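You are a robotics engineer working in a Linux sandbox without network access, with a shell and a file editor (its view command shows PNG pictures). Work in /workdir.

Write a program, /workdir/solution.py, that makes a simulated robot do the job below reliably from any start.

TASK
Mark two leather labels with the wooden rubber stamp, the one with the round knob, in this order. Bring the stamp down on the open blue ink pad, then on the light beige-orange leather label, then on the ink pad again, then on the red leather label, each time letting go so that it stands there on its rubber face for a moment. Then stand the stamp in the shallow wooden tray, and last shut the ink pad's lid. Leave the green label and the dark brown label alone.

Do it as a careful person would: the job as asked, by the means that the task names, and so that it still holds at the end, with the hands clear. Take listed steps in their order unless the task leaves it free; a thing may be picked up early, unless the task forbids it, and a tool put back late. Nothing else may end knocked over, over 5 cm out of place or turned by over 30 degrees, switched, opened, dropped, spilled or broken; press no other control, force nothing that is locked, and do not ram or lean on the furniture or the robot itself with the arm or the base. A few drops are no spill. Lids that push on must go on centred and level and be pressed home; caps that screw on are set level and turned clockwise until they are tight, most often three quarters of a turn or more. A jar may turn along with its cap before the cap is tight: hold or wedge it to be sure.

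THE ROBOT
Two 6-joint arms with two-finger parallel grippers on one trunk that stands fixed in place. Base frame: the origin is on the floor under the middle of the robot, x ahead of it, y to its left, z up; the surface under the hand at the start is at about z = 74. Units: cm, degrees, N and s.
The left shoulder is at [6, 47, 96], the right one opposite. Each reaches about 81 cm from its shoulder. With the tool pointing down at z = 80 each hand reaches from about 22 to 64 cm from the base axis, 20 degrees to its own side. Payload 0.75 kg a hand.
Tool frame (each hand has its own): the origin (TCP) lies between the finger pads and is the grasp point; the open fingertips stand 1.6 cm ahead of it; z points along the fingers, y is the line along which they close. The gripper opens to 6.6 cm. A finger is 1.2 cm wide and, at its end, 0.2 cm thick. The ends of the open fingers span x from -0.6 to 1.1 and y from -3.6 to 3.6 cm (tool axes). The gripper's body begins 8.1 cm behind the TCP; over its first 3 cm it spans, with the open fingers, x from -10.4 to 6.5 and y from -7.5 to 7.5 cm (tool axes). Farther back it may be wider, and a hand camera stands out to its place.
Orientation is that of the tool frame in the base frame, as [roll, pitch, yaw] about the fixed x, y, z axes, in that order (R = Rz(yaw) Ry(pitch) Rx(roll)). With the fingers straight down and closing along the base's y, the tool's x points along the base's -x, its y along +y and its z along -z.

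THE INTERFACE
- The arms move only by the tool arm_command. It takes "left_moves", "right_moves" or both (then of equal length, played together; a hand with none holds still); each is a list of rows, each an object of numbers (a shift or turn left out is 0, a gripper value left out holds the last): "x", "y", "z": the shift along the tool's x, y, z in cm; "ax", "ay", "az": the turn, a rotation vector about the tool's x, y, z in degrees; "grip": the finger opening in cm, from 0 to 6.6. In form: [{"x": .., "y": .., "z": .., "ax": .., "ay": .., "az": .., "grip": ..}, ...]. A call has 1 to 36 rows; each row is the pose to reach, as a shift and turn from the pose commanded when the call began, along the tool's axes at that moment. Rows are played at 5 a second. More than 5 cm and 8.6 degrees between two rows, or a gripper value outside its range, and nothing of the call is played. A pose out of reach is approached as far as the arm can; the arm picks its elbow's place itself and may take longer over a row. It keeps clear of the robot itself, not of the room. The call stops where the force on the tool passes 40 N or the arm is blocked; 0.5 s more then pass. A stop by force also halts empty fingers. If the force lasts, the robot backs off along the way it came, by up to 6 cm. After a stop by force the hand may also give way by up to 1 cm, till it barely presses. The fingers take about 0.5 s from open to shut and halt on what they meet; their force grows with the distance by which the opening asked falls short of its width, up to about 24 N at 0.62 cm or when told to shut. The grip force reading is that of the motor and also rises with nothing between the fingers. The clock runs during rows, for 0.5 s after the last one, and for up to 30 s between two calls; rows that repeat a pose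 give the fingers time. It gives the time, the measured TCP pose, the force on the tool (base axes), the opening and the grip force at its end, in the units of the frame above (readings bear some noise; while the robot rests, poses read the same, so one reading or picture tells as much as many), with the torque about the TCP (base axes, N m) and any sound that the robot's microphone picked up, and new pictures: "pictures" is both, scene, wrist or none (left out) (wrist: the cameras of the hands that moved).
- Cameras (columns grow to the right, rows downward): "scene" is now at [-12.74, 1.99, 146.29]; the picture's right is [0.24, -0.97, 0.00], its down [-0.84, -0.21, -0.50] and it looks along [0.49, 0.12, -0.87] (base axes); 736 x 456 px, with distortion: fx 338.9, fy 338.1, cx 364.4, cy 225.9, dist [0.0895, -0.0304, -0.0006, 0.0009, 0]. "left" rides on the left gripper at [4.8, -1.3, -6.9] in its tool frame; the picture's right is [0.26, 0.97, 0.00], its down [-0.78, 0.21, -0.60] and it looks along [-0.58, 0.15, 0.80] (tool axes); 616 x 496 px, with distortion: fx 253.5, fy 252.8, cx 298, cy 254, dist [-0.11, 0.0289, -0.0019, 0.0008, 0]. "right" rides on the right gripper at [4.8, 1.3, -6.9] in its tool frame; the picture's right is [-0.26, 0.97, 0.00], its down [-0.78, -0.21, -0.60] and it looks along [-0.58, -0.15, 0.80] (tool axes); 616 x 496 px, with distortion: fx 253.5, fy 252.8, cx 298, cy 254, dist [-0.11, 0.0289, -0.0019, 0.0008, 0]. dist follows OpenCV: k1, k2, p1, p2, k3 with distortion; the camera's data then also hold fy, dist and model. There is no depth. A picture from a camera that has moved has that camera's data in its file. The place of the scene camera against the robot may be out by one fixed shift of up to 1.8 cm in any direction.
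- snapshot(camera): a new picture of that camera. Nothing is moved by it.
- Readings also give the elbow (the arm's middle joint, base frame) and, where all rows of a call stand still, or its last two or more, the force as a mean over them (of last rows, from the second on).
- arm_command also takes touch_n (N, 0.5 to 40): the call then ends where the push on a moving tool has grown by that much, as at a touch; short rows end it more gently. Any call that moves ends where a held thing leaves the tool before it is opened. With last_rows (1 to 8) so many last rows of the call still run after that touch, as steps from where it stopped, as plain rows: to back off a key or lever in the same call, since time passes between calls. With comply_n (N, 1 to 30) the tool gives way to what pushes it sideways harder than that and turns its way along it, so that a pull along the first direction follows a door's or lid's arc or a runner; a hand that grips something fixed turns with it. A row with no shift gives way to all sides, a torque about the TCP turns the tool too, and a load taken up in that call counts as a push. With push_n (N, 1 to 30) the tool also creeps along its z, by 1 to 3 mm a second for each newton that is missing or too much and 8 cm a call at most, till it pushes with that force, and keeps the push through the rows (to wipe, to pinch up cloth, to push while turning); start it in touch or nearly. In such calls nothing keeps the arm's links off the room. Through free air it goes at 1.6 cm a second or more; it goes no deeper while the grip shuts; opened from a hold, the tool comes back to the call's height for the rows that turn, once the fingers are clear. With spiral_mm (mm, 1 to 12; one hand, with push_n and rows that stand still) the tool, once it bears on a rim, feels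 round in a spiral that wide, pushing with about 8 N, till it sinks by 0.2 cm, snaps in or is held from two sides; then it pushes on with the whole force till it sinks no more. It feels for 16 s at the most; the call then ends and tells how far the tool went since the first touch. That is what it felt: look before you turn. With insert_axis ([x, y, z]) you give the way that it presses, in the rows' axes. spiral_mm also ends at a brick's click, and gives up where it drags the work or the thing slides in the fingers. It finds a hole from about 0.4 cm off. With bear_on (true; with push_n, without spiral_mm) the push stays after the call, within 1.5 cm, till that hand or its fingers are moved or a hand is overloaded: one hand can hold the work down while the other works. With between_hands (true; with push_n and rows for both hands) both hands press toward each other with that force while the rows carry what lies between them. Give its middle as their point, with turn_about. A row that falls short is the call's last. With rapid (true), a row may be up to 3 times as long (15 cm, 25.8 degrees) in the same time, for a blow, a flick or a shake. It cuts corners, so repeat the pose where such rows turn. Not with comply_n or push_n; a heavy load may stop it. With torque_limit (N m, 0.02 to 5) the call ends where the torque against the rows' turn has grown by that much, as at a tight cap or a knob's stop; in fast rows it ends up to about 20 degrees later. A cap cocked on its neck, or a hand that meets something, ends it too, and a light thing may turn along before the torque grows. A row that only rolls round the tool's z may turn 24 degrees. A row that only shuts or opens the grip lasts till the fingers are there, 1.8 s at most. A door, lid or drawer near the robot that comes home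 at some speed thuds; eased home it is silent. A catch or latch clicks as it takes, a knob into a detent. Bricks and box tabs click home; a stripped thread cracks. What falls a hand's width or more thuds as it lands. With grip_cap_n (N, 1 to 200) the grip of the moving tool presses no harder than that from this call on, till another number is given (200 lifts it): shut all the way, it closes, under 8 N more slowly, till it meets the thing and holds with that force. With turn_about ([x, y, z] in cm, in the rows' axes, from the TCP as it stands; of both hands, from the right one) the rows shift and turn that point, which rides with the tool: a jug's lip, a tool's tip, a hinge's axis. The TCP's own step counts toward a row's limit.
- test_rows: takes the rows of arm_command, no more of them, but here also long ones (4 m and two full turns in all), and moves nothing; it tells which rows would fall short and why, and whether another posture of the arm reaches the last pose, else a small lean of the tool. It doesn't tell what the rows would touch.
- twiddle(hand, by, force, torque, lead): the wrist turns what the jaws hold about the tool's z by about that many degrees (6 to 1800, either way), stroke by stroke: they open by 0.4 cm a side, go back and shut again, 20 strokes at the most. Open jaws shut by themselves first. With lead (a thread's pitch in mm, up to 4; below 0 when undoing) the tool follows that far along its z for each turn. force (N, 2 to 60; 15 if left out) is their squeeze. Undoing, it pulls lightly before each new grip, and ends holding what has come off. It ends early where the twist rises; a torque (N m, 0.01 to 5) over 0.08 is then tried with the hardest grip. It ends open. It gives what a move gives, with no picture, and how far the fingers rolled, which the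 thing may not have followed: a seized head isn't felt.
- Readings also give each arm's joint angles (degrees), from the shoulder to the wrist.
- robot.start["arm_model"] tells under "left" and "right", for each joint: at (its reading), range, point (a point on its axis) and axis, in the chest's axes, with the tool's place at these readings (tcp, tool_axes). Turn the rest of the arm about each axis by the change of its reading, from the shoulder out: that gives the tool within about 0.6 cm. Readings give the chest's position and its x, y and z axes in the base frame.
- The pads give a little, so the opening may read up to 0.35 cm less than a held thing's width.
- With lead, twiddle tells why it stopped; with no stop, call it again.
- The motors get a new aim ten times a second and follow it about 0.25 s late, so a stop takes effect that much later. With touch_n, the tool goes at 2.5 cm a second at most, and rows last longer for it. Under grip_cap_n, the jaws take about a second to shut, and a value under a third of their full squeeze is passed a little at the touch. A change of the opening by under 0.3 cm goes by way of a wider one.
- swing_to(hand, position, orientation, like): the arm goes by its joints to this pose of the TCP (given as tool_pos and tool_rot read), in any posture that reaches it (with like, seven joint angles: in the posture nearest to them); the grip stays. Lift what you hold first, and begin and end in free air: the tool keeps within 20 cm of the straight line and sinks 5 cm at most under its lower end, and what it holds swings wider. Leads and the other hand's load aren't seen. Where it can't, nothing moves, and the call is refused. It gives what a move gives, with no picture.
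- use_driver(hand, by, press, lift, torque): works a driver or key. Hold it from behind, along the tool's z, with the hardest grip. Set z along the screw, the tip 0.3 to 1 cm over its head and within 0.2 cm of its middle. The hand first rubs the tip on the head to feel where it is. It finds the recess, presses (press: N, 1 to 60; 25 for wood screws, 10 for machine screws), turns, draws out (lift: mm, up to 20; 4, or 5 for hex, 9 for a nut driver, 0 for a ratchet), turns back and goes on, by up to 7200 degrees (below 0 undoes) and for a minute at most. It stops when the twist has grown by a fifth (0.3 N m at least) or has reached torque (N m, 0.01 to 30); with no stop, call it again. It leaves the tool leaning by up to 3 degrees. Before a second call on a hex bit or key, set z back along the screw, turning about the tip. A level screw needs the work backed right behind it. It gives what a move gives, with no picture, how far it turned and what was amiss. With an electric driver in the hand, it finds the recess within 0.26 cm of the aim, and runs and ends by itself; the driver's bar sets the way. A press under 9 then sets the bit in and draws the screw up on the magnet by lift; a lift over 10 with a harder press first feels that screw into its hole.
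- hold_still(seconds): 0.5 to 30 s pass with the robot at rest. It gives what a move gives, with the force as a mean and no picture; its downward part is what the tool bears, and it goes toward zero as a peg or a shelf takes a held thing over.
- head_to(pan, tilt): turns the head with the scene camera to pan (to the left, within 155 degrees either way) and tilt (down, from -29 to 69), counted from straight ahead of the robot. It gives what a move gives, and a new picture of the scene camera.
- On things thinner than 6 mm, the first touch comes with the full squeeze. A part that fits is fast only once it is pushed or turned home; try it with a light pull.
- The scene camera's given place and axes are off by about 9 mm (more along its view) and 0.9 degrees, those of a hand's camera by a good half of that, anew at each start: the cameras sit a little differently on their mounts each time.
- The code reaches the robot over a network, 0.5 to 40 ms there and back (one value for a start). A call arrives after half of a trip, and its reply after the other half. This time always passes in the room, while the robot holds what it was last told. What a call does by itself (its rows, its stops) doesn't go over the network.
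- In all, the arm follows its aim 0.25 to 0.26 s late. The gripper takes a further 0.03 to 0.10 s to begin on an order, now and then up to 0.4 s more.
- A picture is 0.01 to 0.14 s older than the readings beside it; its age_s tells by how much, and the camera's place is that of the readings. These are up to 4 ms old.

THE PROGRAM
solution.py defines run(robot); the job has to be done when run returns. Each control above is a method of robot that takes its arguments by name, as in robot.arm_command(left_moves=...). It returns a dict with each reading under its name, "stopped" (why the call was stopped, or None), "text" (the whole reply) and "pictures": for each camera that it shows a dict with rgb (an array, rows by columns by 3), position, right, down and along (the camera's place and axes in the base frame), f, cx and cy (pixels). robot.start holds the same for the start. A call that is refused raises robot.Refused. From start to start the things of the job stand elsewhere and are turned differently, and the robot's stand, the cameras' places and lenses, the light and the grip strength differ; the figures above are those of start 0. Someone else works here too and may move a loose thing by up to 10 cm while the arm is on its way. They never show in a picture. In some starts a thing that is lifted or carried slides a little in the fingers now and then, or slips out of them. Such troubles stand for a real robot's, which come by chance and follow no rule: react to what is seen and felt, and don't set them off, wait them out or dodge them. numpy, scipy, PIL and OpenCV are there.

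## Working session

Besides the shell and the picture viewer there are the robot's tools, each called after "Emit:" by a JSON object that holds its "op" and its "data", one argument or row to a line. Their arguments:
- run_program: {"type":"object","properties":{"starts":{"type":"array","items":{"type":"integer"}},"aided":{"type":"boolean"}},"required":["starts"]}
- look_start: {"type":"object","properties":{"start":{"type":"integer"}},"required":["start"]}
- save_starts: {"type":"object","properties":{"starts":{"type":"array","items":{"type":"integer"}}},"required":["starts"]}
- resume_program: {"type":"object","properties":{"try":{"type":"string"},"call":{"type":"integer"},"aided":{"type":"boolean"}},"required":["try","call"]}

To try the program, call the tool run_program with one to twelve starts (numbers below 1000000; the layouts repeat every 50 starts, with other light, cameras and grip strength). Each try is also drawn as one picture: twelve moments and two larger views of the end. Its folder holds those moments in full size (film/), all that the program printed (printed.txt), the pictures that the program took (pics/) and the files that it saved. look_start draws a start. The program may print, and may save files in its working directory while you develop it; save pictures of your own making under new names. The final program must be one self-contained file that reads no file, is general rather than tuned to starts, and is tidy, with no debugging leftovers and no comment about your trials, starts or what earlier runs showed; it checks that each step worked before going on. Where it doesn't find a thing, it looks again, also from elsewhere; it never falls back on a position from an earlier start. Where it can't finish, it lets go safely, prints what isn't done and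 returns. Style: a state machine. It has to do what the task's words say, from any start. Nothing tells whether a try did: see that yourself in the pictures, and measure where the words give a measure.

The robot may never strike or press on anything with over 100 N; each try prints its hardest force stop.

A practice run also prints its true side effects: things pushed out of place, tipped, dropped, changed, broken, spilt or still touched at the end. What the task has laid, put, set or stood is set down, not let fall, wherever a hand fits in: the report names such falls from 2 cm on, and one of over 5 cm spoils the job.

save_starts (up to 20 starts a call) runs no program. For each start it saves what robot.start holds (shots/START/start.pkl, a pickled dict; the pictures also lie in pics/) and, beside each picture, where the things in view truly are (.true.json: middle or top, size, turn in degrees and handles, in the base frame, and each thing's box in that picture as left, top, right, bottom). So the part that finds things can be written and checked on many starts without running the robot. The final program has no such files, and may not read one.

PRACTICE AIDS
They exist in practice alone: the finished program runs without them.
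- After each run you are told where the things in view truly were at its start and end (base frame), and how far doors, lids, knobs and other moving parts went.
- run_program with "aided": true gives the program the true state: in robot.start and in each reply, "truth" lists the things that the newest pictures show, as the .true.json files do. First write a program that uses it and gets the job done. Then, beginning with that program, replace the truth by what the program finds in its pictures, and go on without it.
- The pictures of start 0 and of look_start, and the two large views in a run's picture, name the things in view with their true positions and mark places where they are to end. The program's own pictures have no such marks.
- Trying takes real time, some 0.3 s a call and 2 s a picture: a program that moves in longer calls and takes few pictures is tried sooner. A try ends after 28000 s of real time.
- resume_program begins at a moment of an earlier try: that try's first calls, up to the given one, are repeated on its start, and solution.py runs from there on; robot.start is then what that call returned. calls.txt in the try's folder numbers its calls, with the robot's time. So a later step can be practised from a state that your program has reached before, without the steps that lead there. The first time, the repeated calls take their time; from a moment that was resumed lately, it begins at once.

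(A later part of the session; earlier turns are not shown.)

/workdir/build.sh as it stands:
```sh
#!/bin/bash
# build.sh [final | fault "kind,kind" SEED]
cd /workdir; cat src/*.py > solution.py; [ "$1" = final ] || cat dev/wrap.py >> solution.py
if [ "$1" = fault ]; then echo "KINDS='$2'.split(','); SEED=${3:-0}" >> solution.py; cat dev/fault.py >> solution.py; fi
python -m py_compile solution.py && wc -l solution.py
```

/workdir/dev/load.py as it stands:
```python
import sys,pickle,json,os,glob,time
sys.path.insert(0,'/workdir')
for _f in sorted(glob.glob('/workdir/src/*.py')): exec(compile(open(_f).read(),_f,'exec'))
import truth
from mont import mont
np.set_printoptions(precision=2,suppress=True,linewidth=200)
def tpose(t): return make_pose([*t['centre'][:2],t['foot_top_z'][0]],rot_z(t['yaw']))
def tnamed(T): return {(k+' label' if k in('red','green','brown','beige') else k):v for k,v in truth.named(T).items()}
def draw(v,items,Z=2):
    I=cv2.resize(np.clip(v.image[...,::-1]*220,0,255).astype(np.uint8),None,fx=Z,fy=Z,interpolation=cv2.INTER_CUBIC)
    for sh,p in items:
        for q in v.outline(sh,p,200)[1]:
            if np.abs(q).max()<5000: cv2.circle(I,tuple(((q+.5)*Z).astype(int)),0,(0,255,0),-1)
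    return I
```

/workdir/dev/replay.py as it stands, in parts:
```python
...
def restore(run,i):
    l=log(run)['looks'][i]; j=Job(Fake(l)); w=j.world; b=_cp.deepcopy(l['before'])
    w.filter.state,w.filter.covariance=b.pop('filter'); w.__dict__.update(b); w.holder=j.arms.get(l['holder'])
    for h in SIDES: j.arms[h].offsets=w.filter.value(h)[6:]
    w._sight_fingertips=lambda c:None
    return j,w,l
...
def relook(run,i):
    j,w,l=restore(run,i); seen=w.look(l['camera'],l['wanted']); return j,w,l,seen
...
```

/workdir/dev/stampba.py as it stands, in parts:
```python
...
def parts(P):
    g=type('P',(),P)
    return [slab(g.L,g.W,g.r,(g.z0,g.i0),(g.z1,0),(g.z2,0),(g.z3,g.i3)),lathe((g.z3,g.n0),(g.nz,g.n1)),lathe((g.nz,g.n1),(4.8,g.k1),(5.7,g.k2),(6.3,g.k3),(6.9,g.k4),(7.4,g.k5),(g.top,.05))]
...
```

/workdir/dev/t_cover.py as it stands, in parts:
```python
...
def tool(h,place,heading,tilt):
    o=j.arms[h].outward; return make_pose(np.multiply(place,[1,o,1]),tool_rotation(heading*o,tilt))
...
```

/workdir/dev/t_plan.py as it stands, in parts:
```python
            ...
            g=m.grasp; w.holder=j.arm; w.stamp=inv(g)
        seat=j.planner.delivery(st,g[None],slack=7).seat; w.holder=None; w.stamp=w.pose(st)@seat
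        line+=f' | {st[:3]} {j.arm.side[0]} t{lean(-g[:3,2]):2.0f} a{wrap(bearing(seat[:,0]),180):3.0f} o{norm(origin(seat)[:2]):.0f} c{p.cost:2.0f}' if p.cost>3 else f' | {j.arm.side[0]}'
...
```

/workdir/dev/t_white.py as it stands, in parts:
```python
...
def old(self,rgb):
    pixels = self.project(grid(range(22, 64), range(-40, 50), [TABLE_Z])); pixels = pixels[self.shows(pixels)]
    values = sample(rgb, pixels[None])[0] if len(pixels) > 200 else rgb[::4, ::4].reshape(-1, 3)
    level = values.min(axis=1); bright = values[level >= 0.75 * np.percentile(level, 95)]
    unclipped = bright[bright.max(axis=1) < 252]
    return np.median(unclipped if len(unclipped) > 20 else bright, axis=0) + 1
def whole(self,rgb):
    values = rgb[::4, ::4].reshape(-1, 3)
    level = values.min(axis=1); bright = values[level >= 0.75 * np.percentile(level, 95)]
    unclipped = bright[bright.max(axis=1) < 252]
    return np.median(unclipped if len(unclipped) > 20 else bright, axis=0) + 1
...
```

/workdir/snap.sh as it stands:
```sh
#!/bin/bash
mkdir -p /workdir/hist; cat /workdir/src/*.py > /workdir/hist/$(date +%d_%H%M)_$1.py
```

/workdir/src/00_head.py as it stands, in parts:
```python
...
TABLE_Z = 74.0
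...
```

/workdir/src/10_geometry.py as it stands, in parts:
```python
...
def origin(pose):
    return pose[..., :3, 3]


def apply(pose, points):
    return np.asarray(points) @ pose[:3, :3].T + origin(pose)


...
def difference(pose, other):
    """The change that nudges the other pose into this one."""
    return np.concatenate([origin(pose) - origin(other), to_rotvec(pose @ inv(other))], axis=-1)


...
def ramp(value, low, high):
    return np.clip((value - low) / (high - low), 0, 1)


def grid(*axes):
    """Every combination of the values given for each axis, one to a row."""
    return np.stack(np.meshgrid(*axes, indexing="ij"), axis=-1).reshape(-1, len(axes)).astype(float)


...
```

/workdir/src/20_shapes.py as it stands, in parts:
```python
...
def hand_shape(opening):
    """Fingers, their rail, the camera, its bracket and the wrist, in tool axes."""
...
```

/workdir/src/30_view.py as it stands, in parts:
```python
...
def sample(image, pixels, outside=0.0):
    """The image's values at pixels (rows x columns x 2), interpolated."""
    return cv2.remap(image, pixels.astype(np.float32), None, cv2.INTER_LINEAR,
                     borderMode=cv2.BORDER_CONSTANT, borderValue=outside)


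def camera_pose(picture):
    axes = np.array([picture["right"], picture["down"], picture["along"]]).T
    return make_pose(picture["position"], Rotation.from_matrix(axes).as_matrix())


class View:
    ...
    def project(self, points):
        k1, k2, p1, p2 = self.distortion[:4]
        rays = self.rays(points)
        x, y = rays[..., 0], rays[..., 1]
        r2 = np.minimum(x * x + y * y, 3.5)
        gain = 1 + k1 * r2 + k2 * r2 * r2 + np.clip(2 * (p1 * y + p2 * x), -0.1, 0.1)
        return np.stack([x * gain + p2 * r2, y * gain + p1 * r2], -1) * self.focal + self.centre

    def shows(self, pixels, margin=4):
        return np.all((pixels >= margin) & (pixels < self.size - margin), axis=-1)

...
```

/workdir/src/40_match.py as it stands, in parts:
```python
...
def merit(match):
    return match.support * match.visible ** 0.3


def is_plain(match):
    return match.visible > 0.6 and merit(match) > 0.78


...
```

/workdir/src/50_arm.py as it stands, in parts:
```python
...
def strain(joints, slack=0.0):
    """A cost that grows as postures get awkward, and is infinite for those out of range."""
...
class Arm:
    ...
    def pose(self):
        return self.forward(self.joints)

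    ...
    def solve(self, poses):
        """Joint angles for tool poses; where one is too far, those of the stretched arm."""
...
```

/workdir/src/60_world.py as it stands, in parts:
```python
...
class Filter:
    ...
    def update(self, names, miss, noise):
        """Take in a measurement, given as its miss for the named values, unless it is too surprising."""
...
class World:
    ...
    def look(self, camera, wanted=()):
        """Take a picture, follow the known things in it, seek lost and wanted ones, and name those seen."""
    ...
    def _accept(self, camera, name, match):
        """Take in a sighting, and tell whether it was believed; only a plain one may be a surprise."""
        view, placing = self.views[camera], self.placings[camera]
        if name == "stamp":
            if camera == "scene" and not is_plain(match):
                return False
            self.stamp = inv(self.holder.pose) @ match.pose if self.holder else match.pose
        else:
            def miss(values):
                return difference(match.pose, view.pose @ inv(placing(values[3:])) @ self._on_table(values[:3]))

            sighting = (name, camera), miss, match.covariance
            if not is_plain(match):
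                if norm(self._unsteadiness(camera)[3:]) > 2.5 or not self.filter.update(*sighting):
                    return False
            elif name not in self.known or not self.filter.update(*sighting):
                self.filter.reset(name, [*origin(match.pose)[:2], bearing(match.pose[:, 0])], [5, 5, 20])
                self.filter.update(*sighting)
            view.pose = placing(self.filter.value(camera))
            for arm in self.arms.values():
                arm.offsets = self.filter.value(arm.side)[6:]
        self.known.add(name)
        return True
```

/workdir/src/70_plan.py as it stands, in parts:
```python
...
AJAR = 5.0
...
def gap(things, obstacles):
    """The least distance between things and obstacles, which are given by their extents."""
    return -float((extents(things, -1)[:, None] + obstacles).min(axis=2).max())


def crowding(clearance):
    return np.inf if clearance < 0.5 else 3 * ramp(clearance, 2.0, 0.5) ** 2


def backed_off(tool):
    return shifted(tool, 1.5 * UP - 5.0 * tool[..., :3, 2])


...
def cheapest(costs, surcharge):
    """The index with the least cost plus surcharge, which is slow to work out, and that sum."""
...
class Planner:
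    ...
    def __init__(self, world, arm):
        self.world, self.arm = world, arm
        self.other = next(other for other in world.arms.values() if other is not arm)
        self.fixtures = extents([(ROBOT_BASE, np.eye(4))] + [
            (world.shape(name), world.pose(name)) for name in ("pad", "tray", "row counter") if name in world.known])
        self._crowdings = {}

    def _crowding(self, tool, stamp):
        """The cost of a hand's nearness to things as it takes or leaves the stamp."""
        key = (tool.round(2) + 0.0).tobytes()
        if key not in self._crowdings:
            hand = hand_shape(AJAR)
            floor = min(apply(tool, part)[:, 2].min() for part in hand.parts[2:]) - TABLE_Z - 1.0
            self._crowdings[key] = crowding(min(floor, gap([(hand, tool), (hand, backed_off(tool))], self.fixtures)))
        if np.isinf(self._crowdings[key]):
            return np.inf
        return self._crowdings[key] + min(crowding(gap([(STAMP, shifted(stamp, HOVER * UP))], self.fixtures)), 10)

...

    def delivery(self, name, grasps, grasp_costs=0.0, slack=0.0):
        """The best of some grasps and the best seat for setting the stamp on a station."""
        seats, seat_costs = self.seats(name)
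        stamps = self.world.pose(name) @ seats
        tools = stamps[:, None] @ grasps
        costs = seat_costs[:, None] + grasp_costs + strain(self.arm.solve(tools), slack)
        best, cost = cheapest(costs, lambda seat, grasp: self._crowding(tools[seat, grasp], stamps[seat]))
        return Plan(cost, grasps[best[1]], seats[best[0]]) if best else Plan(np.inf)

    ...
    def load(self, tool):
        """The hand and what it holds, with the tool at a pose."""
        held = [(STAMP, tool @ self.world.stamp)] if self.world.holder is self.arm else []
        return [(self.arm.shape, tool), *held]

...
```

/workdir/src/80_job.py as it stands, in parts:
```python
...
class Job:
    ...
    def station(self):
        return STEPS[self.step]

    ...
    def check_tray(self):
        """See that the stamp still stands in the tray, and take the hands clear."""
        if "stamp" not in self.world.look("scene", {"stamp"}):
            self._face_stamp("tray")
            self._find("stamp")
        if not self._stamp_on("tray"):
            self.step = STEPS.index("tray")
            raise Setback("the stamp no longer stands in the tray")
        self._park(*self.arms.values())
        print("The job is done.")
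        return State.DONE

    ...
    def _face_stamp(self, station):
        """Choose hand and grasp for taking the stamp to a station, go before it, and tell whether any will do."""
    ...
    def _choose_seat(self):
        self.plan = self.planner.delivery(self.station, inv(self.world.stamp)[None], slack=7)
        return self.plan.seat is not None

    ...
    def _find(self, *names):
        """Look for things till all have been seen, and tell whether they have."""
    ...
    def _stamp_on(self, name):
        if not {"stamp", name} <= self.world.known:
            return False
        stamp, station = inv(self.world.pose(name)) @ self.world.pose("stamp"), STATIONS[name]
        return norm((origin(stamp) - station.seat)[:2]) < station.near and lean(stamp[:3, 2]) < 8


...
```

```bash
cd /workdir && export OMP_NUM_THREADS=1 OPENBLAS_NUM_THREADS=1; cat > e.py <<'EOF'
from dev.ed import *
sub('30','''        pixels = self.project(grid(range(22, 64), range(-40, 50), [TABLE_Z]))
        pixels = pixels[self.shows(pixels)]
        values = sample(rgb, pixels[None])[0] if len(pixels) > 200 else rgb[::4, ::4].reshape(-1, 3)
        level = values.min(axis=1)
        bright = values[level >= 0.75 * np.percentile(level, 95)]
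        unclipped = bright[bright.max(axis=1) < 252]
        cast = np.median(unclipped if len(unclipped) > 20 else bright, axis=0) + 1
        return (cast / cast.mean() * (np.median(bright) + 1)).astype(np.float32)
''','''        """The colour of white: as light as the table, with the cast of all that is bright and not clipped."""
        bright = brightest(rgb[::4, ::4].reshape(-1, 3))
        unclipped = bright[bright.max(axis=1) < 252]
        cast = np.median(unclipped if len(unclipped) > 20 else bright, axis=0) + 1
        pixels = self.project(grid(range(22, 64), range(-40, 50), [TABLE_Z]))
        pixels = pixels[self.shows(pixels)]
        table = brightest(sample(rgb, pixels[None])[0]) if len(pixels) > 200 else bright
        return (cast / cast.mean() * (np.median(table) + 1)).astype(np.float32)
''')
sub('30','''def camera_pose(picture):''','''def brightest(colours):
    levels = colours.min(axis=1)
    return colours[levels >= 0.75 * np.percentile(levels, 95)]


def camera_pose(picture):''')
sub('60','''            if camera == "scene" and not is_plain(match):
''','''            if camera == "scene" and merit(match) < 0.85:  # from afar, part of the tray can pass for it
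''')
sub('70','''def crowding(clearance):
    return np.inf if clearance < 0.5 else 3 * ramp(clearance, 2.0, 0.5) ** 2
''','''def crowding(clearance, slack=0.0):
    """A cost that grows as a clearance shrinks, and is infinite where it is too small."""
    return np.inf if clearance < 0.5 - slack else 5.3 * ramp(clearance, 2.0, 0.0) ** 2
''')
sub('70','''        self._crowdings = {}

    def _crowding(self, tool, stamp):
        """The cost of a hand's nearness to things as it takes or leaves the stamp."""
        key = (tool.round(2) + 0.0).tobytes()
        if key not in self._crowdings:
            hand = hand_shape(AJAR)
            floor = min(apply(tool, part)[:, 2].min() for part in hand.parts[2:]) - TABLE_Z - 1.0
            self._crowdings[key] = crowding(min(floor, gap([(hand, tool), (hand, backed_off(tool))], self.fixtures)))
        if np.isinf(self._crowdings[key]):
            return np.inf
        return self._crowdings[key] + min(''','''        self._clearances = {}

    def _crowding(self, tool, stamp, slack=0.0):
        """The cost of a hand's nearness to things as it takes or leaves the stamp."""
        key = (tool.round(2) + 0.0).tobytes()
        if key not in self._clearances:
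            hand = hand_shape(AJAR)
            floor = min(apply(tool, part)[:, 2].min() for part in hand.parts[2:]) - TABLE_Z - 1.0
            self._clearances[key] = min(floor, gap([(hand, tool), (hand, backed_off(tool))], self.fixtures))
        cost = crowding(self._clearances[key], slack)
        if np.isinf(cost):
            return cost
        return cost + min(''')
sub('70','''grasp_costs=0.0, slack=0.0):
        """The best of some grasps and the best seat for setting the stamp on a station."""
''','''grasp_costs=0.0):
        """The best of some grasps and the best seat for setting the stamp on a station."""
        joint_slack, gap_slack = (7, 0.5) if self.world.holder is self.arm else (0, 0)  # no hold is quite as planned
''')
sub('70','''strain(self.arm.solve(tools), slack)
        best, cost = cheapest(costs, lambda seat, grasp: self._crowding(tools[seat, grasp], stamps[seat]))''','''strain(self.arm.solve(tools), joint_slack)
        best, cost = cheapest(costs, lambda seat, grasp: self._crowding(tools[seat, grasp], stamps[seat], gap_slack))''')
sub('80','inv(self.world.stamp)[None], slack=7)','inv(self.world.stamp)[None])')
sub('80','''        """See that the stamp still stands in the tray, and take the hands clear."""
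        if "stamp" not in self.world.look("scene", {"stamp"}):
            self._face_stamp("tray")
            self._find("stamp")
        if not self._stamp_on("tray"):
''','''        """See from close by that the stamp still stands in the tray, and take the hands clear."""
        self.world.look("scene", {"stamp"})
        self._face_stamp("tray")
        if not self._find("stamp") or not self._stamp_on("tray"):
''')
EOF
python e.py; sed -i 's/,slack=7)/)/' dev/t_plan.py; ./build.sh; awk 'length>120' src/*.py; grep -n "delivery(" src/*.py; cat > /tmp/r.py <<'EOF'
exec(open('/workdir/dev/replay.py').read())
j,w,l,seen=relook('36/810014',39); j.arm=w.holder; j.step=4; print(j._choose_seat(),j.plan.cost,origin(j.plan.seat))
j,w,l=restore('36/810014',34)
l['picture']['rgb']=cv2.imencode('.png',cv2.imread('/workdir/runs/035_start810014/pics/144_right.png')[...,::-1])[1]
l['picture'].update(json.load(open('/workdir/runs/035_start810014/pics/144_right.json')))
b=w.pose('stamp'); print(w.look('right',{'stamp'}),w.notes,difference(w.pose('stamp'),b))
EOF
python /tmp/r.py; python dev/t_plan.py 14 16 43 2 27; grep -v "move\|lower\|look" runs/024_start5266/trace.txt | grep -B1 -A1 HAND_OVER | cut -c1-100
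```

```text
1728 solution.py
src/70_plan.py:131:    def delivery(self, name, grasps, grasp_costs=0.0):
src/70_plan.py:144:        return np.array([planner.delivery(name, grasp[None]).cost for grasp in BLOCK_GRASPS])
src/70_plan.py:151:        direct = self.delivery(name, grasps, costs)
src/80_job.py:342:        self.plan = self.planner.delivery(self.station, inv(self.world.stamp)[None])
True 8.893598173100354 [1.3  0.   0.45]
{'stamp'}  st10/100 [ 0.31  0.04  0.1  -0.   -0.08 -0.02]
14 | r | l | l | r | HO t38 h0 c10 [32.  0. 77.] l0 gap1.8 [  47.   53. -100.] [ -4. -17.   3.] | tra l t48 a 90 o0 c11 | lid l t10 x-0 2s
16 | l | l | l | HO t38 h180 c3 [32. -8. 77.] l0 gap1.8 [-42.  58.  86.] [-10. -26.   5.] | red r t48 a  0 o0 c 6 | HO t52 h0 c10 [ 28. -16.  77.] l0 gap1.5 [-37. -35.  15.] [-49.  44.  80.] | tra l t43 a-90 o0 c11 | lid l t0 x-0 2s
43 | r | l | l | r | HO t52 h180 c13 [ 28. -16.  77.] l0 gap1.1 [-37. -35.  15.] [-39.  47.  71.] | tra l t38 a-75 o0 c16 | lid l t0 x0 2s
 2 | r | l | l | r | HO t52 h180 c9 [ 28. -16.  77.] l0 gap1.5 [-37. -35.  15.] [-49.  44.  80.] | tra l t43 a-10 o1 c11 | lid l t0 x0 2s
27 | r | l | l | r | HO t38 h0 c6 [28. 16. 77.] l0 gap1.8 [ 25.  36. -40.] [ 74. -41. -22.] | tra l t48 a 15 o1 c 7 | lid l t20 x0 1s
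GRASP step 3 c92 t105.7 left q [-31.  62.  42. -23. 105. 141.] w 5.0
HAND_OVER step 3 c99 t112.6 left q [-34.  59.  54. -23.  98. 143.] w 2.74
     !! 104 right hand out of reach, approached as far as the arm can: row 13 (row 13: the arm can't
--
GRASP step 4 c140 t160.6 right q [ 38.  27. 123.   5. -22.  -2.] w 4.99
HAND_OVER step 4 c146 t166.6 right q [ 38.  34. 115.   5. -21.  -3.] w 2.66
CARRY step 4 c162 t189.7 left q [-57.  65.  56. -52.  49.  94.] w 2.88
```

```bash
cd /workdir && ./snap.sh white
```

```text
(no output)
```

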